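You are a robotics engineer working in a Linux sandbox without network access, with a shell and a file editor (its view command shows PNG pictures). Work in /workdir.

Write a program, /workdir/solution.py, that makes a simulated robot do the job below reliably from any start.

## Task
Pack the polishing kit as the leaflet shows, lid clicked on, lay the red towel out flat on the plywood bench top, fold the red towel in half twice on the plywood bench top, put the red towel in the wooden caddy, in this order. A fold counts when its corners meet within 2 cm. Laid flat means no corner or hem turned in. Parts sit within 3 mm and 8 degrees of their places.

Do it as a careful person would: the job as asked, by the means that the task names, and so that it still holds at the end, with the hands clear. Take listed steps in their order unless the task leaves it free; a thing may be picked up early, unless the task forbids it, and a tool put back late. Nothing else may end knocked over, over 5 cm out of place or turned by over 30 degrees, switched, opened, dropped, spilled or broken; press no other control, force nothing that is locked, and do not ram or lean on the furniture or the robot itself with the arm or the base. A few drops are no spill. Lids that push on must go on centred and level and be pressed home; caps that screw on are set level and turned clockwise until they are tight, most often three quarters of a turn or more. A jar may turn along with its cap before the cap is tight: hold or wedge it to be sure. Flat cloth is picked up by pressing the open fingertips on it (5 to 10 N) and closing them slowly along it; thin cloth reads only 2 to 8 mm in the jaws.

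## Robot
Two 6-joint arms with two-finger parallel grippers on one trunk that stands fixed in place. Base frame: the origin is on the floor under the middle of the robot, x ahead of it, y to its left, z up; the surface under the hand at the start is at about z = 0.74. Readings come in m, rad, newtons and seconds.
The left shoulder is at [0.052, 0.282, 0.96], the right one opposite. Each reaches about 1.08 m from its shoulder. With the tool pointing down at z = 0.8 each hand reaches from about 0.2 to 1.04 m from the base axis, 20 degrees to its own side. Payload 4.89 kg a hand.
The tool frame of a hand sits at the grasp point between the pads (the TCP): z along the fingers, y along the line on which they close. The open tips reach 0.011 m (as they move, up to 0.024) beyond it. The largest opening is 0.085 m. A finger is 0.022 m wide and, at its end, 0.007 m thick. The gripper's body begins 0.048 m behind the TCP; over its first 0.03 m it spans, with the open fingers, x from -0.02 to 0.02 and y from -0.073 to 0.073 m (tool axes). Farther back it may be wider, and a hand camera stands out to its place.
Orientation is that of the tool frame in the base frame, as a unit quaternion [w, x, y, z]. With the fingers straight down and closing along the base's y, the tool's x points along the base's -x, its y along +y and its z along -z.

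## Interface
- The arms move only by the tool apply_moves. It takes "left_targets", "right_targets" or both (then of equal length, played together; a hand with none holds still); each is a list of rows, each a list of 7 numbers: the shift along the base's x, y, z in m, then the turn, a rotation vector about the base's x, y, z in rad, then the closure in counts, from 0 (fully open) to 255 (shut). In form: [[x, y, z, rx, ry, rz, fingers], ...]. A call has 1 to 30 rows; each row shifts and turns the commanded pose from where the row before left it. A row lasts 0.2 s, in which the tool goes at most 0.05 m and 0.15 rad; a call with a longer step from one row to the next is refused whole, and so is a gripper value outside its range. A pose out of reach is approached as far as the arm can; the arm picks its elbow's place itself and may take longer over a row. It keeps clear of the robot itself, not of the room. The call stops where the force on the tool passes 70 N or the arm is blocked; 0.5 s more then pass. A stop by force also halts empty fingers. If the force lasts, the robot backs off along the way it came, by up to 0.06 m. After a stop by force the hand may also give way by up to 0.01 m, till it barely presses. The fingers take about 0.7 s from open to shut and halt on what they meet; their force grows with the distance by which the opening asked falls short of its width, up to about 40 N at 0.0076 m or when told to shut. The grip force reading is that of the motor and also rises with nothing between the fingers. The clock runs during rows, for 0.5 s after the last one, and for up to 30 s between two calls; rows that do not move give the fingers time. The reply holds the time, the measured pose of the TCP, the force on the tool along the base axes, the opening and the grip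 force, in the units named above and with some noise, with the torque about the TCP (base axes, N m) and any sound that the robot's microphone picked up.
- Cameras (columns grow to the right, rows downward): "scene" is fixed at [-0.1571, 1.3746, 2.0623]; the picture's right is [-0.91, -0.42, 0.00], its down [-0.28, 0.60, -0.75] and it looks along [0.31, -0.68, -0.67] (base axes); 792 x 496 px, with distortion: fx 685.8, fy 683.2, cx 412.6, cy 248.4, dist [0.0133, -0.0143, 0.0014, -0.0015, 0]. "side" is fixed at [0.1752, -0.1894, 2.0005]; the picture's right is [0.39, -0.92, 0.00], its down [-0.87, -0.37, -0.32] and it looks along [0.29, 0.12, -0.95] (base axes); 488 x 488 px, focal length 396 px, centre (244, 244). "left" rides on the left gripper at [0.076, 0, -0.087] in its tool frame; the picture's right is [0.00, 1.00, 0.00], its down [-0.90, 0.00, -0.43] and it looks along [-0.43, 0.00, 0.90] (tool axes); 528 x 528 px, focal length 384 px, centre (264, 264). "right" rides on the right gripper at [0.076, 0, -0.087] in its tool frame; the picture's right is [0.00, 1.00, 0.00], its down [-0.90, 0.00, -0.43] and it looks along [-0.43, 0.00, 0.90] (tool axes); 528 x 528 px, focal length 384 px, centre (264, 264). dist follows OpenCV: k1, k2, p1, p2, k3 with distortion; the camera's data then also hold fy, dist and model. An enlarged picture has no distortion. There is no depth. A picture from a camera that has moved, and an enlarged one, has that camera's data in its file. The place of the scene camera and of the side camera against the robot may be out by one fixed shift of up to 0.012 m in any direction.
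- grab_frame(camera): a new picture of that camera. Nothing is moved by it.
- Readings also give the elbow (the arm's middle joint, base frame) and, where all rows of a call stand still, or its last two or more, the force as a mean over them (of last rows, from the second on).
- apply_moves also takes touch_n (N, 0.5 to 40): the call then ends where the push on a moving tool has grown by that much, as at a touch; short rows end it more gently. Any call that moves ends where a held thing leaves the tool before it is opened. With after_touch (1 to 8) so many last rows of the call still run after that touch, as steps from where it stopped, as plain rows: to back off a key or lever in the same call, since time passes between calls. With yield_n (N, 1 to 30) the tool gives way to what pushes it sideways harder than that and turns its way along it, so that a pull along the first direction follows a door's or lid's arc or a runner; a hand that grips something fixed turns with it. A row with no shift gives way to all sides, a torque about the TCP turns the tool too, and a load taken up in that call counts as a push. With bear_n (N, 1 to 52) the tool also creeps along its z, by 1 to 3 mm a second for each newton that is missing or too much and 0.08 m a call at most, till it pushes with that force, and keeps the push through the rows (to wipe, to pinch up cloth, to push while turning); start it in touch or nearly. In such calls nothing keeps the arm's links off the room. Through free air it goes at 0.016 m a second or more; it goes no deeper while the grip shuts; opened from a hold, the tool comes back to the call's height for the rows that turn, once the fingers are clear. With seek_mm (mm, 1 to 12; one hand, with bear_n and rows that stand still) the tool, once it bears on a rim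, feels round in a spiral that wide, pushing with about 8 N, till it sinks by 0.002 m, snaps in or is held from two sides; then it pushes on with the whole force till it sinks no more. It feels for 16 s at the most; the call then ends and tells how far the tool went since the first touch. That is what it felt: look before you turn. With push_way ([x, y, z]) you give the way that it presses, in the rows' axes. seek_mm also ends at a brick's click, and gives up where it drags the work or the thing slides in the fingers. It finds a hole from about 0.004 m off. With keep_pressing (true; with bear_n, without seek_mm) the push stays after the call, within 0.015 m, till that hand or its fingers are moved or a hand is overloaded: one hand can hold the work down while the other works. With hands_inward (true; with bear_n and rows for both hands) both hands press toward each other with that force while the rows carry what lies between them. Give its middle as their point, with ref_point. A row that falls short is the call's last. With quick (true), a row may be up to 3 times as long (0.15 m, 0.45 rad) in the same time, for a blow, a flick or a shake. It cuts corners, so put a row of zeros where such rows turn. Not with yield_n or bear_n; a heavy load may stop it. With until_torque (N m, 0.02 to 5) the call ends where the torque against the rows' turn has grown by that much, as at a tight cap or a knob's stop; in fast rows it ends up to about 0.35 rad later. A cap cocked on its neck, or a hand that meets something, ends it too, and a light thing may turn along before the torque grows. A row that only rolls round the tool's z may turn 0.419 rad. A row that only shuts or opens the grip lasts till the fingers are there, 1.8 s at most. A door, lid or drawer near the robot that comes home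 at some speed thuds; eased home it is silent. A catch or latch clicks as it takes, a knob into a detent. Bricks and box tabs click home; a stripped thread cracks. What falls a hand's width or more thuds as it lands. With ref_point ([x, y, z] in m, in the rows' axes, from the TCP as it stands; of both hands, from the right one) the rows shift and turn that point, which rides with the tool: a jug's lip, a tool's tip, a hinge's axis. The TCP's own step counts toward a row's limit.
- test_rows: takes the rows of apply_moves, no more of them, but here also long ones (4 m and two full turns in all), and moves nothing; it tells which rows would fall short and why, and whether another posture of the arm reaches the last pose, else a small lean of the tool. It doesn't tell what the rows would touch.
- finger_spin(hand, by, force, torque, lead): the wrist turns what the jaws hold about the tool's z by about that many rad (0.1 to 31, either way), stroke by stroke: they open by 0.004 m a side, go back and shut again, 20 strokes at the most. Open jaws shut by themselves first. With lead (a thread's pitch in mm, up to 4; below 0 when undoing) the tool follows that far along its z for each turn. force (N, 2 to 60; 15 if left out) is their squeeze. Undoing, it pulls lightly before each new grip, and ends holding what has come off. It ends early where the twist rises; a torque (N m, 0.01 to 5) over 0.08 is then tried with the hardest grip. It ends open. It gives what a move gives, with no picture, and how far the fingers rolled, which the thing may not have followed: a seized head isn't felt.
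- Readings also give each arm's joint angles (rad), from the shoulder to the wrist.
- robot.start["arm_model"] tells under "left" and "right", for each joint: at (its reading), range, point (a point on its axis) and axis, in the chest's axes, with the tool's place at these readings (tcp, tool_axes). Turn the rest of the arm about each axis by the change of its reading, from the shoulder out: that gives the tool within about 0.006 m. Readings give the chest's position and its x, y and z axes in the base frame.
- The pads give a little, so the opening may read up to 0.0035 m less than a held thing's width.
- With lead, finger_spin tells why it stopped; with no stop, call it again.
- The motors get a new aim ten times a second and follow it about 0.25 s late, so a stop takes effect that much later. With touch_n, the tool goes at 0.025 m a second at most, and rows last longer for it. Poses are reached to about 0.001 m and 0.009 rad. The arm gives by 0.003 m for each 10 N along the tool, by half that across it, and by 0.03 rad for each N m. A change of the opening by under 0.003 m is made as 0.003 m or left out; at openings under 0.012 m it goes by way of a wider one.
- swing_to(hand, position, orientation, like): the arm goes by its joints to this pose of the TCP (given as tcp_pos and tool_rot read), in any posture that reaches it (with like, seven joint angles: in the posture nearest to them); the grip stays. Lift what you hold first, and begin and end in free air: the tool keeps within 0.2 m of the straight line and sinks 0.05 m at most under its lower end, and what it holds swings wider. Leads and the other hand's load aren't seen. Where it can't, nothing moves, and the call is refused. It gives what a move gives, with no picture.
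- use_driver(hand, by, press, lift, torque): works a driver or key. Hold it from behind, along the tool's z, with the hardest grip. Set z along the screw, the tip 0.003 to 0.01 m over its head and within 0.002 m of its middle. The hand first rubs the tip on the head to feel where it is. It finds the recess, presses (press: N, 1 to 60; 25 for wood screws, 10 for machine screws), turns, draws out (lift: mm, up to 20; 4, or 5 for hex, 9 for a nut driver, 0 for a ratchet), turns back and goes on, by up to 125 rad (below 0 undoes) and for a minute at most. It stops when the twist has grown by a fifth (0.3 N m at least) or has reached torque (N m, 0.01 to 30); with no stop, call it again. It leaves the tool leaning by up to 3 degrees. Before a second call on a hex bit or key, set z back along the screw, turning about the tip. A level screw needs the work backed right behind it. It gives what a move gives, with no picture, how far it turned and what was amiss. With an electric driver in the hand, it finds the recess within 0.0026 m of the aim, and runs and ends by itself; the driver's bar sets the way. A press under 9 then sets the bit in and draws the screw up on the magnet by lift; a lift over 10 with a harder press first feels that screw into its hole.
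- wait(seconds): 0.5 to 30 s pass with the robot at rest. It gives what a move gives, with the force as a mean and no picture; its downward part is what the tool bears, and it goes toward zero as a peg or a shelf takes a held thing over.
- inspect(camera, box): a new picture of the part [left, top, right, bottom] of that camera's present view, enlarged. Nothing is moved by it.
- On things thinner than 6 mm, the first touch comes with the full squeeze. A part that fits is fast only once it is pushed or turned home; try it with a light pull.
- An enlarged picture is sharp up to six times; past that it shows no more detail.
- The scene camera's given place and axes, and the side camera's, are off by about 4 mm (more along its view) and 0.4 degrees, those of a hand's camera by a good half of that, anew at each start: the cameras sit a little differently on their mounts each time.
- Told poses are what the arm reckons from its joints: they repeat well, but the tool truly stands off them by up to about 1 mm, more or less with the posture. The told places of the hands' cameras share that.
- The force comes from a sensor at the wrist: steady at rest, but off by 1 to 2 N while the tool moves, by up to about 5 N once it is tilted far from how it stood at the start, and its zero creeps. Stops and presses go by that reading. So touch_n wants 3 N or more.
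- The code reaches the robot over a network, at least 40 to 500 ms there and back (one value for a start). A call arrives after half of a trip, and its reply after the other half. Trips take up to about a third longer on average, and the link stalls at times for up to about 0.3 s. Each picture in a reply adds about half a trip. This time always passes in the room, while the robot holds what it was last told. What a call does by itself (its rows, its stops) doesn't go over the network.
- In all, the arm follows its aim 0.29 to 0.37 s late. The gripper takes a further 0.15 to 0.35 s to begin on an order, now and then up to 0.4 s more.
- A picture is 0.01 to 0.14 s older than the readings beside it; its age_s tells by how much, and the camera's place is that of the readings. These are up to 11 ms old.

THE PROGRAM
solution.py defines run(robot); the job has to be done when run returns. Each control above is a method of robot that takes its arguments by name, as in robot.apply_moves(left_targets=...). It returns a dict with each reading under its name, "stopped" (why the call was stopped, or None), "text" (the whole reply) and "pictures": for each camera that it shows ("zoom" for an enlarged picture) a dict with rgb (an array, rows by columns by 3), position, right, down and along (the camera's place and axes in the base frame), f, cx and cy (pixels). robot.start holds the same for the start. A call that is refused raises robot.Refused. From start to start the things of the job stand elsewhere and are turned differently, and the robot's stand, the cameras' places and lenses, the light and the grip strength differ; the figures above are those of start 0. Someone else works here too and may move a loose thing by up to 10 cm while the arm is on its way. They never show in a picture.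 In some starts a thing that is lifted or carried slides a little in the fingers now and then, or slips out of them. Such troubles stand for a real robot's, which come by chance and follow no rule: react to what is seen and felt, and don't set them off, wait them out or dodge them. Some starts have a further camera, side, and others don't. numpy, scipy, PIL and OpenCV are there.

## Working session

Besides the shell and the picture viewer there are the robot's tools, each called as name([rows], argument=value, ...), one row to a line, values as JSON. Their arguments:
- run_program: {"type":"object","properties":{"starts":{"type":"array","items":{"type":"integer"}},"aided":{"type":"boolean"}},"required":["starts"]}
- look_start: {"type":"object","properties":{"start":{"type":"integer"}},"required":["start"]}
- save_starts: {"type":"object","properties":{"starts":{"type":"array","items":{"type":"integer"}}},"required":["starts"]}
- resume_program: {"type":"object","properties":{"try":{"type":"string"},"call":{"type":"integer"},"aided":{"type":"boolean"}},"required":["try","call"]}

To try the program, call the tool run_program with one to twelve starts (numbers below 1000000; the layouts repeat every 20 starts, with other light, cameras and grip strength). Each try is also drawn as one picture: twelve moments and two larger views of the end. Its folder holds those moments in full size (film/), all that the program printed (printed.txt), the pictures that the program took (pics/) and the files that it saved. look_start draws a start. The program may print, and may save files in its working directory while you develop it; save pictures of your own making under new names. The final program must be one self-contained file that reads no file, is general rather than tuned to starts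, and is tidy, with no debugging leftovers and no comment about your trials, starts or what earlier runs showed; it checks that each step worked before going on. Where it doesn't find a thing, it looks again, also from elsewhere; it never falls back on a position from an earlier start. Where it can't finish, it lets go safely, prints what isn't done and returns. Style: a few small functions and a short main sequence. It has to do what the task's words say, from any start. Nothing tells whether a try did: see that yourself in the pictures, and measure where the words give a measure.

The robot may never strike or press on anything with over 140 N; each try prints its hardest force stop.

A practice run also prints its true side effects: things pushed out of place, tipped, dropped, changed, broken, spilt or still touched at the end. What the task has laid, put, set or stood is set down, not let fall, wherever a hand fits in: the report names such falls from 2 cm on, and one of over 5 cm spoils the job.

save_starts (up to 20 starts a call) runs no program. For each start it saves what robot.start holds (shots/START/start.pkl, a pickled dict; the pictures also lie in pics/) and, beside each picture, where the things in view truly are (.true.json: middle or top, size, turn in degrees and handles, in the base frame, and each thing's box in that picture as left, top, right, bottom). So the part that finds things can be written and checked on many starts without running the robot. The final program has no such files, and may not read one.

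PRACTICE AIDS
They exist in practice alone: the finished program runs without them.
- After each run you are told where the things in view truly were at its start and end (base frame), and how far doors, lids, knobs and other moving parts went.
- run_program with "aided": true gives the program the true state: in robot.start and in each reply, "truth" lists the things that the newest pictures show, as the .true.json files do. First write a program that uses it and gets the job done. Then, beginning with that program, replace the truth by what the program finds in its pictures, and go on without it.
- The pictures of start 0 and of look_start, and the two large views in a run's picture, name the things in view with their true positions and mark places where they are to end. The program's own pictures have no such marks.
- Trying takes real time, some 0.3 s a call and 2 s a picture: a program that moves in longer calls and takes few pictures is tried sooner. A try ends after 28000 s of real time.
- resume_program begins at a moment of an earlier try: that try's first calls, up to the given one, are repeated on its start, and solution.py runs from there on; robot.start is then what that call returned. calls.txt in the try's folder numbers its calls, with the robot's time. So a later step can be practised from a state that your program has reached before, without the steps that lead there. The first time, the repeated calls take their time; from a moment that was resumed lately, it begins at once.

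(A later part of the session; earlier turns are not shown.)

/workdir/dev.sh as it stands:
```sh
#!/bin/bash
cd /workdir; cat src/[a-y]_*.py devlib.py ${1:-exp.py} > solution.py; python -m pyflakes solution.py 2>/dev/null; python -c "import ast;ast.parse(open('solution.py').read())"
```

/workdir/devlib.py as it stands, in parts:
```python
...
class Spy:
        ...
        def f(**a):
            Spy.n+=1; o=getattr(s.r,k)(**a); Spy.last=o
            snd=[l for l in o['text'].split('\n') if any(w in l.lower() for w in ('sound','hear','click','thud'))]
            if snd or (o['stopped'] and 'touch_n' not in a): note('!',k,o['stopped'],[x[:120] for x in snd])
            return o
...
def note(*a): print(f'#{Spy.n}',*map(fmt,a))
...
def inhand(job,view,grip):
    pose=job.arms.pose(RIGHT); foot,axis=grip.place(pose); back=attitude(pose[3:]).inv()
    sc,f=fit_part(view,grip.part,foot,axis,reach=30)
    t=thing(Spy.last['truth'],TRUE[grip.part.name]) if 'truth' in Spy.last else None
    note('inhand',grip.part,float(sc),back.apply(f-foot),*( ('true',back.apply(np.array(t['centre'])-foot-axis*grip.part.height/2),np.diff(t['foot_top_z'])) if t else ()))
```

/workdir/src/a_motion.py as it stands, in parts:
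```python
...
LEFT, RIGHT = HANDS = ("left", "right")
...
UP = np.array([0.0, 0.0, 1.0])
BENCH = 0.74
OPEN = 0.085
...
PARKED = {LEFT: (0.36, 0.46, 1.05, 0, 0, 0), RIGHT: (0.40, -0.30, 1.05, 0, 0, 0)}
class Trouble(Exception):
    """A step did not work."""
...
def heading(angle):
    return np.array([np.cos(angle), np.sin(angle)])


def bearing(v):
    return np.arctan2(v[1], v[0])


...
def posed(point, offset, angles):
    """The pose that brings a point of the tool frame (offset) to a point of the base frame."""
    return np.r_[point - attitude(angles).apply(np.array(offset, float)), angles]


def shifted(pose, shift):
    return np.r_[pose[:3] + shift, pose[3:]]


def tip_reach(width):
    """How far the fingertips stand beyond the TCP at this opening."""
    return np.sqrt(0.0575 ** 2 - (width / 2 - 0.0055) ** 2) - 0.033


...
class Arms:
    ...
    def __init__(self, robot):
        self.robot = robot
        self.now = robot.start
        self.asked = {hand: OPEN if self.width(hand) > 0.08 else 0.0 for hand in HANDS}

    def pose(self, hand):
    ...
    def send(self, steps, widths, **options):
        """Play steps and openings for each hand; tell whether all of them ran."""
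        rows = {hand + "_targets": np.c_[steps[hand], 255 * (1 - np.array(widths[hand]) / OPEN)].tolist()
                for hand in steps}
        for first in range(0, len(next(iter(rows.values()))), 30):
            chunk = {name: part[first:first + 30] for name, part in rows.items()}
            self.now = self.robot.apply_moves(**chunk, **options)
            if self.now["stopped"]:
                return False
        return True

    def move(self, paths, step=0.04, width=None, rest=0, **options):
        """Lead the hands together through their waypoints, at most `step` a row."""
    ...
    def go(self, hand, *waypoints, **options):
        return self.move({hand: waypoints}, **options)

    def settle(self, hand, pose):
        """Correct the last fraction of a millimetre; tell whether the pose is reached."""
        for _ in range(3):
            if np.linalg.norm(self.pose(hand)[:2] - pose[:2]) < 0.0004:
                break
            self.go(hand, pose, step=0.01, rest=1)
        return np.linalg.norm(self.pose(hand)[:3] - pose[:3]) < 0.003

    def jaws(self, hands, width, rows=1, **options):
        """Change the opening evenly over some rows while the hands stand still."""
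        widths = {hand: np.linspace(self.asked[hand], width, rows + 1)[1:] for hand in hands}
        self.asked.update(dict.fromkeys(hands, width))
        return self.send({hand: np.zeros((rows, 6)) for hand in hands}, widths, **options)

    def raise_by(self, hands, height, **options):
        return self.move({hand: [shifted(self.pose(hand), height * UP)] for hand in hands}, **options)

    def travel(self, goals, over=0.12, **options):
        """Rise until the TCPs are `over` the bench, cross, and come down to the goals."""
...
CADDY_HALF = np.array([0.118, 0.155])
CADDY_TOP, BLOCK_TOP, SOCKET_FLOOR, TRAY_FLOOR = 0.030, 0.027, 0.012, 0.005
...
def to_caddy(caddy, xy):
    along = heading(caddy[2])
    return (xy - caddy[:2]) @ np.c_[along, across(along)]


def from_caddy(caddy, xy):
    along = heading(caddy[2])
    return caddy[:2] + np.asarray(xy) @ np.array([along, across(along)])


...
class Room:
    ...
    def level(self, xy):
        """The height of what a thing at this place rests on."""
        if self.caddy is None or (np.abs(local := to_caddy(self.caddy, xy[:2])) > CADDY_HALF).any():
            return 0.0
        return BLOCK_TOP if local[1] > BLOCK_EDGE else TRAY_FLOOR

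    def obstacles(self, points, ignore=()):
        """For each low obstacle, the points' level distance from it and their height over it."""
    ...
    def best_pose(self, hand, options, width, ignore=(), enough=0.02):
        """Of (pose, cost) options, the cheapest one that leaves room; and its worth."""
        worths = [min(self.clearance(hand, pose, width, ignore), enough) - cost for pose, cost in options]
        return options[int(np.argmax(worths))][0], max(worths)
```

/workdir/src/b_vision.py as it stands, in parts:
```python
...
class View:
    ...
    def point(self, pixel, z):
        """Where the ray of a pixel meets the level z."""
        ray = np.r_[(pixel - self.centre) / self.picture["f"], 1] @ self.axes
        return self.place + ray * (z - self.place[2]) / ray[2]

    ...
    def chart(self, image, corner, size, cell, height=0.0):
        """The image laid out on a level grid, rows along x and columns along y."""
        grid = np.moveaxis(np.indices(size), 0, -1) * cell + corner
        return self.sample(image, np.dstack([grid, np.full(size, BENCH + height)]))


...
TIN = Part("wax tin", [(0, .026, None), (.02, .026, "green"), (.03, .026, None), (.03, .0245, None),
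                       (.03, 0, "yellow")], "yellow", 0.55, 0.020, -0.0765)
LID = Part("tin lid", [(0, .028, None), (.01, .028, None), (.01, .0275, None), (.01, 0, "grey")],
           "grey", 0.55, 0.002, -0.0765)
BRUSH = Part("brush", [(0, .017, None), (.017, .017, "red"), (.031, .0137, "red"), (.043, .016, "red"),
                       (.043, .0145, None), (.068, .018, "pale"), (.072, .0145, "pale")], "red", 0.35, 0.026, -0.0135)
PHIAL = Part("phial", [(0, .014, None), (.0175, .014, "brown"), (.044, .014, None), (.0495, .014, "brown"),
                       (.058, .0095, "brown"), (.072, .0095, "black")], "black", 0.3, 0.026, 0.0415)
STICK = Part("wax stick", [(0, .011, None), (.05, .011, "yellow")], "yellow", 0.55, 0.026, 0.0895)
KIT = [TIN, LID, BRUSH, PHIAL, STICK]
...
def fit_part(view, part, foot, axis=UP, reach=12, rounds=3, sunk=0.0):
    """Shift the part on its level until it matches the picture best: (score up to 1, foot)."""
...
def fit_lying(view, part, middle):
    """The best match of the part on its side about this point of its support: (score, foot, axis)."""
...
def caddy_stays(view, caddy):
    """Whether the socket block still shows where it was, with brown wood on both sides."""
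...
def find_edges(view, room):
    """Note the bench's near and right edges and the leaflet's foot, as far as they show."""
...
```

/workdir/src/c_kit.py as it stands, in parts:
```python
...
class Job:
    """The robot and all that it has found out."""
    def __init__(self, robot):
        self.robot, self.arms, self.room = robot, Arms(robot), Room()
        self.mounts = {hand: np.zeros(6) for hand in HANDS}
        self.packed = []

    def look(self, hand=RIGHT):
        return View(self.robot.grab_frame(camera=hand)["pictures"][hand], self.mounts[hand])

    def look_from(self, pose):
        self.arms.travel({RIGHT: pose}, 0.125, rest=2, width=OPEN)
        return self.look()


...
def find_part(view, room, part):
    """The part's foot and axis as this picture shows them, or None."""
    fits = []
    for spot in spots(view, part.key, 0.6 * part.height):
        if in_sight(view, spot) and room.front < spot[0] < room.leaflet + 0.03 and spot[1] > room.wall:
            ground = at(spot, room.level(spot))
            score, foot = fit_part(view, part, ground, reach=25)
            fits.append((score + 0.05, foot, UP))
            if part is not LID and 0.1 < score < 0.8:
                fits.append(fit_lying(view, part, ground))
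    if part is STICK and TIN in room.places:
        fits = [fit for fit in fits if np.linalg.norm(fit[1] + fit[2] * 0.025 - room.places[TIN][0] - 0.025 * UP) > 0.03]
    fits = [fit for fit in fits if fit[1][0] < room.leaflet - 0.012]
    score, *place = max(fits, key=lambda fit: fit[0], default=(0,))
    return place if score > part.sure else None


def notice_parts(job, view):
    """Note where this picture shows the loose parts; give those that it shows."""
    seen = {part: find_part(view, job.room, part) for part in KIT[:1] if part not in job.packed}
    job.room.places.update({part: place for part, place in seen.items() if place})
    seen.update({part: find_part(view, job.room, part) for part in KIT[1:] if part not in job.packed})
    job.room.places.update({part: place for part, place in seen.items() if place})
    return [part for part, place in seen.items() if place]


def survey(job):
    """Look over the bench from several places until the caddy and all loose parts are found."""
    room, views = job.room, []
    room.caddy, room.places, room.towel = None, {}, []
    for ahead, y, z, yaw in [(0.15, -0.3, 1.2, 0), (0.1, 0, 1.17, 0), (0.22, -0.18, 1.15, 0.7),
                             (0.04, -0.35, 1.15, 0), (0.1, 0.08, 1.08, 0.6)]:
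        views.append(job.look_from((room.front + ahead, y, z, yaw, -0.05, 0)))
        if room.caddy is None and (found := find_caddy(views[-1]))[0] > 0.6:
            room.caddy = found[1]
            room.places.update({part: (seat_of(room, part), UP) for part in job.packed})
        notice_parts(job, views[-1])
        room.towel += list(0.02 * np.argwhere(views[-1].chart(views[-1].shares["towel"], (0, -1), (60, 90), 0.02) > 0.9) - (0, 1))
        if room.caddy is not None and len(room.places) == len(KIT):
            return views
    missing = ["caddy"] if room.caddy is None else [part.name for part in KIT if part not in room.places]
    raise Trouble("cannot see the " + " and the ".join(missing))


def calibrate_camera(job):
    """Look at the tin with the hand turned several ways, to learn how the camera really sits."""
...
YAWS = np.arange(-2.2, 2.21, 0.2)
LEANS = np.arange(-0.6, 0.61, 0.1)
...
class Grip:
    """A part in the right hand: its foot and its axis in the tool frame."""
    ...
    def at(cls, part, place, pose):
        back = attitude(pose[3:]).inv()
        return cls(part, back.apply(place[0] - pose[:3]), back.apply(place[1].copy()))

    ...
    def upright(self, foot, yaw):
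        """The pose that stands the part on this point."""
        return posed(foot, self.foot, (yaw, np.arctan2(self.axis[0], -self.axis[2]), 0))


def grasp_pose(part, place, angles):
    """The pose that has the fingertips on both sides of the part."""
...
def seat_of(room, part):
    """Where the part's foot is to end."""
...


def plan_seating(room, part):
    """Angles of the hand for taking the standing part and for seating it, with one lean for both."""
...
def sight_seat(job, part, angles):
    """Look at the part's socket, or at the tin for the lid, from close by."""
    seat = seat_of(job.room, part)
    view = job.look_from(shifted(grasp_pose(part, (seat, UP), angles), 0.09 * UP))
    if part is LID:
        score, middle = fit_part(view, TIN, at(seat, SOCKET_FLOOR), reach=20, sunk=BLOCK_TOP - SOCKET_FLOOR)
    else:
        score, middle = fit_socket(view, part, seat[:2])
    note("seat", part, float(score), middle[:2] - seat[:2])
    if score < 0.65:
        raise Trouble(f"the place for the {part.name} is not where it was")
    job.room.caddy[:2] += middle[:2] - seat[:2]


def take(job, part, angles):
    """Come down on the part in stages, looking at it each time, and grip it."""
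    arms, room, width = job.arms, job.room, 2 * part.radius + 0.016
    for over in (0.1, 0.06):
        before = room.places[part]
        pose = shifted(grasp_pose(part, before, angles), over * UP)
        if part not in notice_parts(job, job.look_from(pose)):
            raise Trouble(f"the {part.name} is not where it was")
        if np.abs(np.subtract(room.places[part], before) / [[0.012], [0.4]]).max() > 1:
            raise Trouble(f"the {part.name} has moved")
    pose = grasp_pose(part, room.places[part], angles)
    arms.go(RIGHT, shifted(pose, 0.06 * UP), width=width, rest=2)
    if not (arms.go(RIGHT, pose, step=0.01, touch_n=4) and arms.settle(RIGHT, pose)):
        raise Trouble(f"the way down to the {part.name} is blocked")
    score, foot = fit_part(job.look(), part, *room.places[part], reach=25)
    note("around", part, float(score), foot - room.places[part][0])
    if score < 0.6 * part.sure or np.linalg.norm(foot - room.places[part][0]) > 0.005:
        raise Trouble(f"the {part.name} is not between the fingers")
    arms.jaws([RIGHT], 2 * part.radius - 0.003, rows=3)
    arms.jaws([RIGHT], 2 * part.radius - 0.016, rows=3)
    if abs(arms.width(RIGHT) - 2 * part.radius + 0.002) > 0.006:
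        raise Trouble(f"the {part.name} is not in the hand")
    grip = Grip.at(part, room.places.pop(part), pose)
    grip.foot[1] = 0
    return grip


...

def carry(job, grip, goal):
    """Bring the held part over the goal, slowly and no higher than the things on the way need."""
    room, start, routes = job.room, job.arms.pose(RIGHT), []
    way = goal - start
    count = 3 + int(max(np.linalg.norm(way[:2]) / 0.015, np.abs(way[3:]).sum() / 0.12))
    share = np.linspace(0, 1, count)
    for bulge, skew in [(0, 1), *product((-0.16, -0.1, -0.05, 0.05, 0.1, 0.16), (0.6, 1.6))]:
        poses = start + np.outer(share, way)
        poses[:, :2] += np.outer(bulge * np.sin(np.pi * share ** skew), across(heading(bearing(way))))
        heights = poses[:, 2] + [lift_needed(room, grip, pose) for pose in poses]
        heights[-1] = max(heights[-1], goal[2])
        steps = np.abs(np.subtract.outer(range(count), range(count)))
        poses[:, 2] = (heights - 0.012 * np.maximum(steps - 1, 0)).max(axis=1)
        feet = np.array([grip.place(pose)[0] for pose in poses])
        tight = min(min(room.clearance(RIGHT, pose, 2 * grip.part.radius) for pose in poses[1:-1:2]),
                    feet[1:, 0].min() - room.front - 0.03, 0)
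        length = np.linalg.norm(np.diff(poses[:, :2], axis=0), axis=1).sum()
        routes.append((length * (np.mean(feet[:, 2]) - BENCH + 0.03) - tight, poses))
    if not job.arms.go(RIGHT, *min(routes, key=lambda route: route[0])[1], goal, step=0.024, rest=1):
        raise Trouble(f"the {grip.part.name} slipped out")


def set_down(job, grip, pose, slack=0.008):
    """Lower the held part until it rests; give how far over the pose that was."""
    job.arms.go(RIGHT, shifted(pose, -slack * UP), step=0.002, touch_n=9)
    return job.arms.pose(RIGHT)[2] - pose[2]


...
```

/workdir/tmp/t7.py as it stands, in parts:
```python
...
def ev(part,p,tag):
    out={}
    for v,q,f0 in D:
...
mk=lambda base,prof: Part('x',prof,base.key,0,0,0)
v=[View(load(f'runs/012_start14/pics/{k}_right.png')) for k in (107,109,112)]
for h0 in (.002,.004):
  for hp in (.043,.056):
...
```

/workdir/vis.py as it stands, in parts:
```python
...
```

```bash
cd /workdir && python - <<'E'
s=open('tmp/t7.py').read()
s=s[:s.index("for h0 in")]+'''
base={id(w):w.shares['red'].copy() for w in v+[d[0] for d in D]}
for kb,kt in ((1,0),(1,.5),(1,1)):
  for w in v+[d[0] for d in D]:
    g=cv2.GaussianBlur(base[id(w)],(0,0),8)>0.15; w.shares['red']=base[id(w)]+g*(kb*w.shares['brown']+np.float32(kt)*w.shares['tray'])
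  for hp,r in ((.056,.017),(.066,.017),(.066,.016)):
    p=mk(BRUSH,[(0,.017,None),(.002,r,None),(.017,r,'red'),(.031,.0135,'red'),(.042,.0155,'red'),(hp,.0145+(hp-.043)*.14,None),(.067,.018,'pale'),(.072,.016,'pale')])
    ev(BRUSH,p,f'{kb} {kt} {hp} {r}'); print('    ',[(round(float(f[0]),2),f[2][:2].round(2)) for f in (fit_lying(w,p,at((.445,-.096))) for w in v)])
'''
open('tmp/t7.py','w').write(s)
E
./py tmp/t7.py
```

```text
1 0 0.056 0.017 h15: n4 sc 0.40 x -2.0±0.3 y -0.2 | h20: n4 sc 0.65 x -1.5±0.5 y -0.3 | h25: n4 sc 0.67 x -1.0±0.3 y -0.3 |
     [(0.54, array([-0.59, -0.81])), (0.64, array([-0.56, -0.83])), (0.53, array([-0.52, -0.85]))]
1 0 0.066 0.017 h15: n4 sc 0.42 x -1.1±0.3 y -0.2 | h20: n4 sc 0.67 x -0.9±0.5 y -0.4 | h25: n4 sc 0.68 x -0.6±0.4 y -0.3 |
     [(0.56, array([0.47, 0.88])), (0.64, array([-0.56, -0.83])), (0.57, array([-0.52, -0.85]))]
1 0 0.066 0.016 h15: n4 sc 0.40 x 0.0±0.3 y -0.1 | h20: n4 sc 0.66 x -0.1±0.4 y -0.3 | h25: n4 sc 0.68 x 0.1±0.4 y -0.2 |
     [(0.58, array([0.51, 0.86])), (0.65, array([-0.56, -0.83])), (0.54, array([-0.52, -0.85]))]
1 0.5 0.056 0.017 h15: n4 sc 0.40 x -1.6±0.4 y -0.3 | h20: n4 sc 0.65 x -1.3±0.5 y -0.4 | h25: n4 sc 0.67 x -0.8±0.3 y -0.2 |
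     [(0.54, array([-0.59, -0.81])), (0.64, array([-0.56, -0.83])), (0.52, array([-0.56, -0.83]))]
1 0.5 0.066 0.017 h15: n4 sc 0.42 x -0.9±0.3 y -0.3 | h20: n4 sc 0.67 x -0.7±0.5 y -0.4 | h25: n4 sc 0.68 x -0.4±0.4 y -0.3 |
     [(0.55, array([0.47, 0.88])), (0.62, array([-0.56, -0.83])), (0.55, array([-0.49, -0.87]))]
1 0.5 0.066 0.016 h15: n4 sc 0.39 x 0.2±0.4 y -0.2 | h20: n4 sc 0.66 x -0.0±0.4 y -0.3 | h25: n4 sc 0.68 x 0.2±0.4 y -0.2 |
     [(0.56, array([0.51, 0.86])), (0.63, array([-0.56, -0.83])), (0.52, array([-0.99, -0.11]))]
1 1 0.056 0.017 h15: n4 sc 0.39 x -0.9±0.5 y -0.3 | h20: n4 sc 0.66 x -0.9±0.5 y -0.3 | h25: n4 sc 0.68 x -0.5±0.4 y -0.2 |
     [(0.54, array([-0.59, -0.81])), (0.63, array([-0.56, -0.83])), (0.52, array([-0.52, -0.85]))]
1 1 0.066 0.017 h15: n4 sc 0.42 x -0.6±0.4 y -0.3 | h20: n4 sc 0.67 x -0.5±0.5 y -0.3 | h25: n4 sc 0.69 x -0.2±0.4 y -0.2 |
     [(0.53, array([0.51, 0.86])), (0.61, array([-0.56, -0.83])), (0.53, array([-1.  , -0.07]))]
1 1 0.066 0.016 h15: n4 sc 0.39 x 0.8±0.7 y -0.3 | h20: n4 sc 0.65 x 0.0±0.5 y -0.4 | h25: n4 sc 0.67 x 0.2±0.4 y -0.3 |
     [(0.55, array([0.51, 0.86])), (0.62, array([-0.56, -0.83])), (0.52, array([-1.  , -0.06]))]
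```

```bash
cd /workdir && python - <<'E'
s=open('src/a_motion.py').read()
s=s.replace('''        self.now = robot.start
''','''        self.now = robot.start
        self.clicked = False
''')
s=s.replace('''            if self.now["stopped"]:
                return False''','''            self.clicked |= any(line.startswith("heard") and ("snap" in line or "click" in line)
                                for line in self.now["text"].splitlines())
            if self.now["stopped"]:
                return False''')
open('src/a_motion.py','w').write(s)

s=open('src/c_kit.py').read()
s=s.replace('''        self.packed = []
''','''        self.packed = []
        self.grip = None
''')
s=s.replace('''            ground = at(spot, room.level(spot))
''','''            on_tin = part is LID and TIN in room.places and np.linalg.norm((spot - room.places[TIN][0])[:2]) < 0.03
            ground = at(spot, SOCKET_FLOOR + 0.026 if on_tin else room.level(spot))
''')
a=s.index("def notice_parts"); b=s.index("def survey")
s=s[:a]+'''def notice_parts(job, view):
    """Note where this picture shows the loose parts; give those that it shows."""
    seen = []
    for part in KIT[len(job.packed):]:
        if place := find_part(view, job.room, part):
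            job.room.places[part] = place
            seen.append(part)
    return seen


'''+s[b:]
s=s.replace('''        room.towel += list(0.02 * np.argwhere(views[-1].chart(views[-1].shares["towel"], (0, -1), (60, 90), 0.02) > 0.9) - (0, 1))
''','''        cloth = views[-1].chart(views[-1].shares["towel"], (0, -1), (60, 90), 0.02)
        room.towel += list(0.02 * np.argwhere(cloth > 0.9) - (0, 1))
''')
s=s.replace("if score < 0.65:\n        raise Trouble(f\"the place","if score < 0.55:\n        raise Trouble(f\"the place")
s=s.replace('''    grip = Grip.at(part, room.places.pop(part), pose)
    grip.foot[1] = 0
    return grip
''','''    job.grip = Grip.at(part, room.places.pop(part), pose)
    job.grip.foot[1] = 0
''')
s=s.replace('''def carry(job, grip, goal):
    """Bring the held part over the goal, slowly and no higher than the things on the way need."""
    room, start, routes = job.room, job.arms.pose(RIGHT), []''','''def carry(job, goal):
    """Bring the held part over the goal, slowly and no higher than the things on the way need."""
    room, grip, start, routes = job.room, job.grip, job.arms.pose(RIGHT), []''')
a=s.index("def set_down")
s=s[:a]+'''def lower(job, pose, force):
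    """Come straight down until something bears; give how far over the pose that was."""
    job.arms.go(RIGHT, shifted(pose, -0.007 * UP), step=0.002, touch_n=force)
    return job.arms.pose(RIGHT)[2] - pose[2]


def let_go(job):
    """Open the right hand a little and lift it clear."""
    arms, job.grip = job.arms, None
    arms.jaws([RIGHT], min(OPEN, arms.width(RIGHT) + 0.012), rows=3)
    for _ in range(2):
        if arms.raise_by([RIGHT], max(0, BENCH + 0.125 - arms.pose(RIGHT)[2]), step=0.02):
            break


def free_spot(room, near):
    """A clear place on the bench, in easy reach and not far from this point."""
    points = np.array([at(xy) for xy in product(np.arange(room.front + 0.12, min(room.leaflet - 0.15, 0.76), 0.02),
                                                np.arange(room.wall + 0.25, 0.05, 0.02))])
    gaps = [aside for aside, _ in room.obstacles(points, ["caddy"])]
    gaps.append((np.abs(to_caddy(room.caddy, points[:, :2])) - CADDY_HALF).max(axis=1))
    gaps += [np.linalg.norm(points[:, :2] - point, axis=1) + 0.03 for point in room.towel]
    return points[np.argmax(np.minimum(np.min(gaps, axis=0), 0.09) - 0.1 * np.linalg.norm(points - near, axis=1))]


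def set_aside(job, standing=True):
    """Put the held part down at a clear place, on its foot or on its side as it is."""
    grip, pose = job.grip, job.arms.pose(RIGHT)
    spot, middle = free_spot(job.room, pose[:3]), grip.foot + grip.axis * grip.part.height / 2
    if standing:
        options = [(grip.upright(spot, yaw), 0.002 * abs(yaw - pose[3])) for yaw in YAWS]
    else:
        options = [(posed(spot + grip.part.radius * UP, middle, (yaw, pose[4], 0)), 0.002 * abs(abs(yaw) - 1))
                   for yaw in YAWS]
    goal, _ = job.room.best_pose(RIGHT, options, 2 * grip.part.radius + 0.012)
    carry(job, shifted(goal, 0.008 * UP))
    note("aside", lower(job, goal, 5), goal)
    let_go(job)
    job.room.caddy = None


def stand_up(job, part):
    """Stand a fallen part on its foot, or else lay it where there is room to do that."""
    room, place, width = job.room, job.room.places[part], 2 * part.radius + 0.016
    yaws = [yaw for yaw in bearing(place[1]) + np.pi * np.arange(-1, 2) if abs(yaw) < 2.3]
    options = [(grasp_pose(part, place, (yaw, 1.07 if heading(yaw) @ place[1][:2] > 0 else -0.5, 0)), 0) for yaw in yaws]
    pose, worth = room.best_pose(RIGHT, options, width, [part])
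    if worth < 0.004:
        options = [(grasp_pose(part, place, (yaw, lean, 0)), 0.02 * abs(lean)) for yaw, lean in product(yaws, LEANS)]
        pose, _ = room.best_pose(RIGHT, options, width, [part])
    note("stand", part, place[0], place[1], worth, pose)
    take(job, part, pose[3:])
    set_aside(job, standing=worth >= 0.004)


def seat_part(job, yaw):
    """Carry the held part to its seat and set it in."""
    arms, grip, part = job.arms, job.grip, job.grip.part
    home = grip.upright(seat_of(job.room, part), yaw)
    above = shifted(home, (0.017 if part is LID else 0.023) * UP)
    carry(job, above)
    view, (foot, axis) = job.look(), grip.place(arms.pose(RIGHT))
    inhand(job, view, grip)
    if not caddy_stays(view, job.room.caddy):
        raise Trouble("the caddy has moved")
    if np.linalg.norm(fit_part(view, part, foot, axis, reach=40)[1] - foot) > 0.005:
        raise Trouble(f"the {part.name} has slid in the fingers")
    arms.settle(RIGHT, above)
    short = lower(job, home, 12)
    note("down", part, short)
    if short > 0.004:
        arms.jaws([RIGHT], arms.asked[RIGHT], rows=2, bear_n=12, seek_mm=4, push_way=[0, 0, -1])
        note("seek", part, arms.pose(RIGHT)[:3] - home[:3])
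        if arms.pose(RIGHT)[2] - home[2] > 0.008:
            raise Trouble(f"the {part.name} does not go in")
        job.room.caddy[:2] += 0.5 * (arms.pose(RIGHT) - home)[:2]
    let_go(job)


def press_home(job, part, angles):
    """Feel with the fingertips whether the part sits at its depth; the lid is pressed until it clicks."""
    arms, width = job.arms, 0.026 if part in (TIN, LID) else 0.0
    pose = posed(seat_of(job.room, part) + part.height * UP, (0, 0, tip_reach(width)), angles)
    pose[2] += 0.011 * abs(np.sin(angles[1]))
    arms.travel({RIGHT: shifted(pose, 0.025 * UP)}, 0.125, width=width, rest=2)
    proud = lower(job, pose, 5)
    note("top", part, proud)
    for force in (35, 48):
        if part is LID and -0.005 < proud < 0.006 and (force == 35 or not arms.clicked):
            arms.jaws([RIGHT], width, rows=8, bear_n=force, push_way=[0, 0, -1])
    arms.raise_by([RIGHT], 0.006, step=0.003)
    let_go(job)
    return -0.005 < proud < 0.006 and (part is not LID or arms.clicked)


def pack(job, part):
    """One try at getting the part into its place, or at least to where it can be taken."""
    room, (foot, axis) = job.room, job.room.places[part]
    if axis[2] < 0.5:
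        return stand_up(job, part)
    taking, putting = plan_seating(room, part)
    if room.level(foot) < BLOCK_TOP:
        sight_seat(job, part, putting)
        job.arms.clicked = False
        take(job, part, taking)
        seat_part(job, putting[0])
        if not press_home(job, part, putting):
            raise Trouble(f"the {part.name} does not sit in its place")
    elif np.linalg.norm((foot - seat_of(room, part))[:2]) > 0.012 or not press_home(job, part, putting):
        take(job, part, taking)
        return set_aside(job)
    room.places[part] = (seat_of(room, part), UP)
    job.packed.append(part)


def put_away(job):
    """After a mishap, set down whatever is still held; all must then be looked for afresh."""
    try:
        if job.grip and job.arms.width(RIGHT) > 2 * job.grip.part.radius - 0.008:
            set_aside(job)
    except Trouble as trouble:
        print("Also:", trouble)
    let_go(job)
    job.room.caddy = None


def pack_kit(job):
    job.arms.move({LEFT: [PARKED[LEFT]], RIGHT: [(0.48, -0.3, 1.2, 0, 0, 0)]}, rest=1)
    find_edges(job.look(), job.room)
    for _ in range(20):
        try:
            if not job.mounts[RIGHT].any():
                calibrate_camera(job)
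            if job.room.caddy is None:
                survey(job)
            pack(job, KIT[len(job.packed)])
        except Trouble as trouble:
            print("Trying again:", trouble)
            put_away(job)
        if len(job.packed) == len(KIT):
            return
    raise Trouble(f"the {KIT[len(job.packed)].name} is not in its place")


'''
open('src/c_kit.py','w').write(s)
E
cat > exp.py <<'E'
def run(robot):
    job=Job(Spy(robot)); arms=job.arms; room=job.room
    job.arms.move({LEFT: [PARKED[LEFT]], RIGHT: [(0.48, -0.3, 1.2, 0, 0, 0)]}, rest=1)
    find_edges(job.look(), job.room); calibrate_camera(job)
    rng=np.random.default_rng(int(room.front*1000)+int(abs(room.caddy[2])*100))
    for part in (BRUSH,PHIAL,STICK):   # test set-up: tip each tall part over
      try:
        a,_=plan_seating(room,part); take(job,part,a)
        spot=free_spot(room,arms.pose(RIGHT)[:3])
        if part is PHIAL: spot=at(from_caddy(room.caddy,[0,-0.03]),0.005)
        g=job.grip.upright(spot+0.012*UP,rng.uniform(-1.5,1.5)); g=posed(spot+0.015*UP,job.grip.foot,(g[3],g[4]+0.65,0))
        carry(job,g); let_go(job)
      except Trouble as t: print(t); put_away(job)
      survey(job)
    note({p.name:np.round(v,3).tolist() for p,v in room.places.items()})
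    pack_kit(job)
    job.look_from((job.room.front + 0.15, -0.3, 1.15, 0, 0, 0))
E
sed -i 's/    note(.inhand.,grip.part,float(sc)/    if np.linalg.norm(f-foot)>0.003 or (t and np.linalg.norm(np.array(t["centre"])-foot-axis*grip.part.height\/2)>0.002): note("inhand",grip.part,float(sc)/' devlib.py
sed -i '/note("around"/d;/note("seat", part/d' src/c_kit.py; ./dev.sh
```

```text
(no output)
```

run_program(starts=[2,23,30,17], aided=true)

```text
start 2: the program crashed; ended at 599 s after 293 calls; force stops 0; side effects: none; picture: runs/014_start2/film.png
truly, at the start (base frame, m): wooden caddy middle [0.619, -0.336, 0.755], turned 6.0 degrees; wax tin middle [0.819, 0.042, 0.755], turned 124.0 degrees; round waxing brush middle [0.794, -0.154, 0.776], turned 0.0 degrees; phial of polish middle [0.518, -0.114, 0.776], turned -86.0 degrees; carnauba stick middle [0.698, 0.013, 0.765], turned -165.0 degrees; tin lid middle [0.837, -0.061, 0.745], turned -80.0 degrees; red towel middle [0.689, 0.226, 0.744], its own corners [[0.65, 0.197, 0.742], [0.552, 0.041, 0.741], [0.688, 0.268, 0.742], [0.838, 0.403, 0.741]], 68% lying open; plywood bench top top [0.79, 0.015, 0.74], turned -90.0 degrees; wooden caddy top [0.623, -0.373, 0.745], turned 6.0 degrees
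truly, at the end (base frame, m): wooden caddy middle [0.619, -0.336, 0.755], turned 6.0 degrees; wax tin middle [0.531, -0.233, 0.767], turned 124.0 degrees; round waxing brush middle [0.727, -0.049, 0.758], turned 37.0 degrees; phial of polish middle [0.665, -0.367, 0.759], turned -98.0 degrees; carnauba stick middle [0.606, 0.006, 0.751], turned 69.0 degrees; tin lid middle [0.532, -0.233, 0.78], turned -80.0 degrees; red towel middle [0.689, 0.226, 0.744], its own corners [[0.65, 0.197, 0.742], [0.552, 0.041, 0.741], [0.688, 0.268, 0.742], [0.838, 0.403, 0.741]], 68% lying open; plywood bench top top [0.79, 0.015, 0.74], turned -90.0 degrees; wooden caddy top [0.623, -0.373, 0.745], turned 6.0 degrees; leaflet middle [1.008, -0.115, 0.873], turned -94.0 degrees
 ]
Trying again: the brush is not where it was
#138 stand brush [ 0.65 -0.08  0.76] [0.39 0.92 0.  ] 0.002 [ 0.67 -0.04  0.77 -1.97 -0.    0.  ]
Trying again: the brush is not where it was
#144 stand brush [ 0.65 -0.08  0.76] [0.39 0.92 0.  ] 0.002 [ 0.67 -0.04  0.77 -1.97 -0.    0.  ]
Trying again: the brush is not where it was
#150 stand brush [ 0.65 -0.08  0.76] [0.39 0.92 0.  ] 0.002 [ 0.67 -0.04  0.77 -1.97 -0.    0.  ]
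#164 aside -0.000 [ 0.73 -0.05  0.77 -1.    0.    0.  ]
#168 stand brush [ 0.75 -0.08  0.76] [-0.56  0.83  0.  ] 0.020 [ 0.72 -0.04  0.77 -0.97 -0.5   0.  ]
Trying again: the brush is not between the fingers
#182 stand brush [ 0.75 -0.08  0.76] [-0.56  0.83  0.  ] 0.020 [ 0.72 -0.04  0.77 -0.98 -0.5   0.  ]
Trying again: the brush is not between the fingers
#193 stand brush [ 0.75 -0.08  0.76] [-0.56  0.83  0.  ] 0.020 [ 0.72 -0.04  0.77 -0.98 -0.5   0.  ]
Trying again: the brush is not between the fingers
#207 stand brush [ 0.75 -0.08  0.76] [-0.56  0.83  0.  ] 0.020 [ 0.72 -0.04  0.77 -0.98 -0.5   0.  ]
Trying again: the brush is not between the fingers
#221 stand brush [ 0.75 -0.08  0.76] [-0.56  0.83  0.  ] 0.020 [ 0.72 -0.04  0.77 -0.98 -0.5   0.  ]
Trying again: the brush is not between the fingers
#233 stand brush [ 0.75 -0.08  0.76] [-0.56  0.83  0.  ] 0.020 [ 0.72 -0.04  0.77 -0.98 -0.5   0.  ]
Trying again: the brush is not between the fingers
#246 stand brush [ 0.75 -0.08  0.76] [-0.56  0.83  0.  ] 0.020 [ 0.72 -0.04  0.77 -0.98 -0.5   0.  ]
Trying again: the brush is not between the fingers
#257 stand brush [ 0.75 -0.08  0.76] [-0.56  0.83  0.  ] 0.020 [ 0.72 -0.04  0.77 -0.98 -0.5   0.  ]
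Trying again: the brush is not between the fingers
#269 stand brush [ 0.75 -0.08  0.76] [-0.56  0.83  0.  ] 0.020 [ 0.72 -0.04  0.77 -0.97 -0.5   0.  ]
Trying again: the brush is not between the fingers
#283 stand brush [ 0.75 -0.08  0.76] [-0.56  0.83  0.  ] 0.020 [ 0.72 -0.04  0.77 -0.98 -0.5   0.  ]
Trying again: the brush is not between the fingers
Traceback (most recent call last):
  File "solution.py", line 875, in run
    pack_kit(job)
    ~~~~~~~~^^^^^
  File "solution.py", line 830, in pack_kit
    raise Trouble(f"the {KIT[len(job.packed)].name} is not in its place")
<run_path>.Trouble: the brush is not in its place

start 23: the program crashed; ended at 497 s after 254 calls; force stops 0; side effects: none; picture: runs/014_start23/film.png
truly, at the start (base frame, m): wooden caddy middle [0.713, -0.334, 0.755], turned 12.0 degrees; wax tin middle [0.852, -0.062, 0.755], turned -25.0 degrees; round waxing brush middle [0.646, -0.088, 0.776], turned -176.0 degrees; phial of polish middle [0.817, 0.087, 0.776], turned -41.0 degrees; carnauba stick middle [0.542, -0.001, 0.765], turned 26.0 degrees; tin lid middle [0.728, -0.029, 0.745], turned 57.0 degrees; red towel middle [0.667, 0.217, 0.744], its own corners [[0.629, 0.185, 0.742], [0.538, 0.026, 0.741], [0.664, 0.259, 0.742], [0.808, 0.4, 0.741]], 68% lying open; plywood bench top top [0.84, 0.015, 0.74], turned -90.0 degrees; wooden caddy top [0.72, -0.37, 0.745], turned 12.0 degrees
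truly, at the end (base frame, m): wooden caddy middle [0.713, -0.333, 0.755], turned 12.0 degrees; wax tin middle [0.614, -0.239, 0.767], turned -24.0 degrees; round waxing brush middle [0.657, -0.063, 0.758], turned -48.0 degrees; phial of polish middle [0.752, -0.376, 0.759], turned -111.0 degrees; carnauba stick middle [0.628, -0.012, 0.751], turned 37.0 degrees; tin lid middle [0.614, -0.239, 0.779], turned 58.0 degrees; red towel middle [0.667, 0.217, 0.744], its own corners [[0.629, 0.185, 0.742], [0.538, 0.026, 0.741], [0.664, 0.259, 0.742], [0.808, 0.4, 0.741]], 68% lying open; plywood bench top top [0.84, 0.015, 0.74], turned -90.0 degrees; wooden caddy top [0.72, -0.369, 0.745], turned 12.0 degrees; leaflet middle [1.055, -0.151, 0.873], turned -94.0 degrees
.76] [0.71 0.7  0.  ] -0.051 [ 0.66 -0.06  0.77  0.78 -0.    0.  ]
Trying again: the brush is not where it was
#150 stand brush [ 0.64 -0.09  0.76] [0.65 0.76 0.  ] -0.008 [ 0.66 -0.06  0.77 -2.28 -0.    0.  ]
Trying again: the brush is not where it was
#156 stand brush [ 0.64 -0.09  0.76] [0.65 0.76 0.  ] -0.008 [ 0.66 -0.06  0.77 -2.28 -0.    0.  ]
Trying again: the brush is not where it was
#166 stand brush [ 0.63 -0.09  0.76] [0.71 0.7  0.  ] -0.051 [ 0.66 -0.06  0.77  0.78 -0.    0.  ]
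Trying again: the brush is not where it was
#172 stand brush [ 0.64 -0.09  0.76] [0.61 0.79 0.  ] -0.006 [ 0.66 -0.06  0.77 -2.23 -0.    0.  ]
Trying again: the brush is not where it was
#182 stand brush [ 0.63 -0.09  0.76] [0.71 0.7  0.  ] -0.051 [ 0.66 -0.06  0.77  0.78 -0.    0.  ]
Trying again: the brush is not where it was
#192 stand brush [ 0.63 -0.09  0.76] [0.71 0.7  0.  ] -0.051 [ 0.66 -0.06  0.77  0.78 -0.    0.  ]
Trying again: the brush is not where it was
#198 stand brush [ 0.63 -0.09  0.76] [0.65 0.76 0.  ] -0.007 [ 0.66 -0.06  0.77 -2.28 -0.    0.  ]
Trying again: the brush is not where it was
#204 stand brush [ 0.64 -0.09  0.76] [0.64 0.76 0.  ] -0.007 [ 0.66 -0.06  0.77 -2.27 -0.    0.  ]
Trying again: the brush is not where it was
#210 stand brush [ 0.64 -0.09  0.76] [0.64 0.76 0.  ] -0.007 [ 0.66 -0.06  0.77 -2.27 -0.    0.  ]
Trying again: the brush is not where it was
Trying again: cannot see the phial
#228 stand brush [ 0.64 -0.09  0.76] [0.64 0.76 0.  ] -0.007 [ 0.66 -0.06  0.77 -2.27 -0.    0.  ]
Trying again: the brush is not where it was
#238 stand brush [ 0.63 -0.09  0.76] [0.71 0.7  0.  ] -0.051 [ 0.66 -0.06  0.77  0.78 -0.    0.  ]
Trying again: the brush is not where it was
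#244 stand brush [ 0.63 -0.09  0.76] [0.65 0.76 0.  ] -0.008 [ 0.66 -0.06  0.77 -2.28 -0.    0.  ]
Trying again: the brush is not where it was
#250 stand brush [ 0.63 -0.09  0.76] [0.67 0.74 0.  ] -0.051 [ 0.66 -0.06  0.77  0.83 -0.    0.  ]
Trying again: the brush is not where it was
Traceback (most recent call last):
  File "solution.py", line 875, in run
    pack_kit(job)
    ~~~~~~~~^^^^^
  File "solution.py", line 830, in pack_kit
    raise Trouble(f"the {KIT[len(job.packed)].name} is not in its place")
<run_path>.Trouble: the brush is not in its place

start 30: the program crashed; ended at 117 s after 56 calls; force stops 0; side effects: none; picture: runs/014_start30/film.png
truly, at the start (base frame, m): wooden caddy middle [0.634, -0.356, 0.755], turned 8.0 degrees; wax tin middle [0.715, -0.031, 0.755], turned 105.0 degrees; round waxing brush middle [0.515, -0.144, 0.776], turned 138.0 degrees; phial of polish middle [0.372, 0.093, 0.776], turned 69.0 degrees; carnauba stick middle [0.446, -0.052, 0.765], turned 125.0 degrees; tin lid middle [0.661, -0.138, 0.745], turned 99.0 degrees; red towel middle [0.558, 0.226, 0.744], its own corners [[0.532, 0.185, 0.742], [0.494, 0.005, 0.741], [0.543, 0.265, 0.742], [0.636, 0.444, 0.741]], 68% lying open; plywood bench top top [0.69, 0.015, 0.74], turned -90.0 degrees; wooden caddy top [0.639, -0.392, 0.745], turned 8.0 degrees; leaflet middle [0.907, -0.124, 0.873], turned -94.0 degrees
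truly, at the end (base frame, m): wooden caddy middle [0.634, -0.356, 0.755], turned 8.0 degrees; wax tin middle [0.715, -0.031, 0.755], turned 105.0 degrees; round waxing brush middle [0.536, -0.067, 0.758], turned 169.0 degrees; phial of polish middle [0.648, -0.35, 0.759], turned 162.0 degrees; carnauba stick middle [0.446, -0.052, 0.765], turned 125.0 degrees; tin lid middle [0.661, -0.138, 0.745], turned 99.0 degrees; red towel middle [0.558, 0.226, 0.744], its own corners [[0.532, 0.185, 0.742], [0.494, 0.005, 0.741], [0.543, 0.265, 0.742], [0.636, 0.444, 0.741]], 68% lying open; plywood bench top top [0.69, 0.015, 0.74], turned -90.0 degrees; wooden caddy top [0.639, -0.392, 0.745], turned 8.0 degrees
Traceback (most recent call last):
  File "solution.py", line 873, in run
    survey(job)
    ~~~~~~^^^^^
  File "solution.py", line 545, in survey
    raise Trouble("cannot see the " + " and the ".join(missing))
<run_path>.Trouble: cannot see the phial

start 17: the program crashed; ended at 511 s after 258 calls; force stops 0; side effects: none; picture: runs/014_start17/film.png
truly, at the start (base frame, m): wooden caddy middle [0.683, -0.376, 0.755], turned 18.0 degrees; wax tin middle [0.778, -0.05, 0.755], turned -3.0 degrees; round waxing brush middle [0.584, -0.071, 0.776], turned -38.0 degrees; phial of polish middle [0.485, -0.05, 0.776], turned -170.0 degrees; carnauba stick middle [0.6, -0.148, 0.765], turned -24.0 degrees; tin lid middle [0.693, -0.005, 0.745], turned 99.0 degrees; red towel middle [0.629, 0.244, 0.744], its own corners [[0.595, 0.209, 0.742], [0.524, 0.039, 0.741], [0.621, 0.285, 0.742], [0.746, 0.443, 0.741]], 68% lying open; plywood bench top top [0.79, 0.015, 0.74], turned -90.0 degrees; wooden caddy top [0.694, -0.412, 0.745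], turned 18.0 degrees
truly, at the end (base frame, m): wooden caddy middle [0.683, -0.376, 0.755], turned 18.0 degrees; wax tin middle [0.576, -0.292, 0.767], turned -2.0 degrees; round waxing brush middle [0.628, -0.056, 0.758], turned -100.0 degrees; phial of polish middle [0.687, -0.125, 0.776], turned 167.0 degrees; carnauba stick middle [0.596, -0.168, 0.751], turned -128.0 degrees; tin lid middle [0.576, -0.292, 0.779], turned 66.0 degrees; red towel middle [0.629, 0.244, 0.744], its own corners [[0.595, 0.209, 0.742], [0.524, 0.039, 0.741], [0.621, 0.285, 0.742], [0.746, 0.443, 0.741]], 68% lying open; plywood bench top top [0.79, 0.015, 0.74], turned -90.0 degrees; wooden caddy top [0.694, -0.411, 0.745], turned 18.0 degrees; leaflet middle [1.02, -0.098, 0.873], turned -91.0 degrees
0.99 -0.17  0.  ] -0.030 [ 0.63 -0.05  0.77 -0.17 -0.    0.  ]
Trying again: the brush is not where it was
#156 stand brush [ 0.59 -0.05  0.76] [ 0.99 -0.13  0.  ] -0.027 [ 0.63 -0.05  0.77 -0.13 -0.    0.  ]
Trying again: the brush is not where it was
#164 stand brush [ 0.59 -0.05  0.76] [ 0.99 -0.17  0.  ] -0.031 [ 0.63 -0.05  0.77 -0.17 -0.    0.  ]
Trying again: the brush is not where it was
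#172 stand brush [ 0.59 -0.05  0.76] [ 0.99 -0.13  0.  ] -0.027 [ 0.63 -0.05  0.77 -0.13 -0.    0.  ]
Trying again: the brush is not where it was
#180 stand brush [ 0.59 -0.05  0.76] [ 0.99 -0.13  0.  ] -0.027 [ 0.63 -0.05  0.77 -0.13 -0.    0.  ]
Trying again: the brush is not where it was
#188 stand brush [ 0.59 -0.05  0.76] [ 0.99 -0.17  0.  ] -0.031 [ 0.63 -0.05  0.77 -0.17 -0.    0.  ]
Trying again: the brush is not where it was
#196 stand brush [ 0.59 -0.05  0.76] [ 0.99 -0.17  0.  ] -0.031 [ 0.63 -0.06  0.77 -0.17 -0.    0.  ]
Trying again: the brush is not where it was
#204 stand brush [ 0.59 -0.05  0.76] [ 0.99 -0.17  0.  ] -0.030 [ 0.63 -0.05  0.77 -0.17 -0.    0.  ]
Trying again: the brush is not where it was
#212 stand brush [ 0.59 -0.05  0.76] [ 0.99 -0.17  0.  ] -0.031 [ 0.63 -0.05  0.77 -0.17 -0.    0.  ]
Trying again: the brush is not where it was
#220 stand brush [ 0.59 -0.05  0.76] [ 0.99 -0.17  0.  ] -0.031 [ 0.63 -0.05  0.77 -0.17 -0.    0.  ]
Trying again: the brush is not where it was
#228 stand brush [ 0.59 -0.05  0.76] [ 0.99 -0.17  0.  ] -0.031 [ 0.63 -0.05  0.77 -0.17 -0.    0.  ]
Trying again: the brush is not where it was
#236 stand brush [ 0.59 -0.05  0.76] [ 0.99 -0.17  0.  ] -0.031 [ 0.63 -0.05  0.77 -0.17 -0.    0.  ]
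Trying again: the brush is not where it was
#244 stand brush [ 0.59 -0.05  0.76] [ 0.99 -0.17  0.  ] -0.030 [ 0.63 -0.05  0.77 -0.17 -0.    0.  ]
Trying again: the brush is not where it was
#252 stand brush [ 0.59 -0.05  0.76] [ 0.99 -0.17  0.  ] -0.031 [ 0.63 -0.06  0.77 -0.17 -0.    0.  ]
Trying again: the brush is not where it was
Traceback (most recent call last):
  File "solution.py", line 875, in run
    pack_kit(job)
    ~~~~~~~~^^^^^
  File "solution.py", line 830, in pack_kit
    raise Trouble(f"the {KIT[len(job.packed)].name} is not in its place")
<run_path>.Trouble: the brush is not in its place
```

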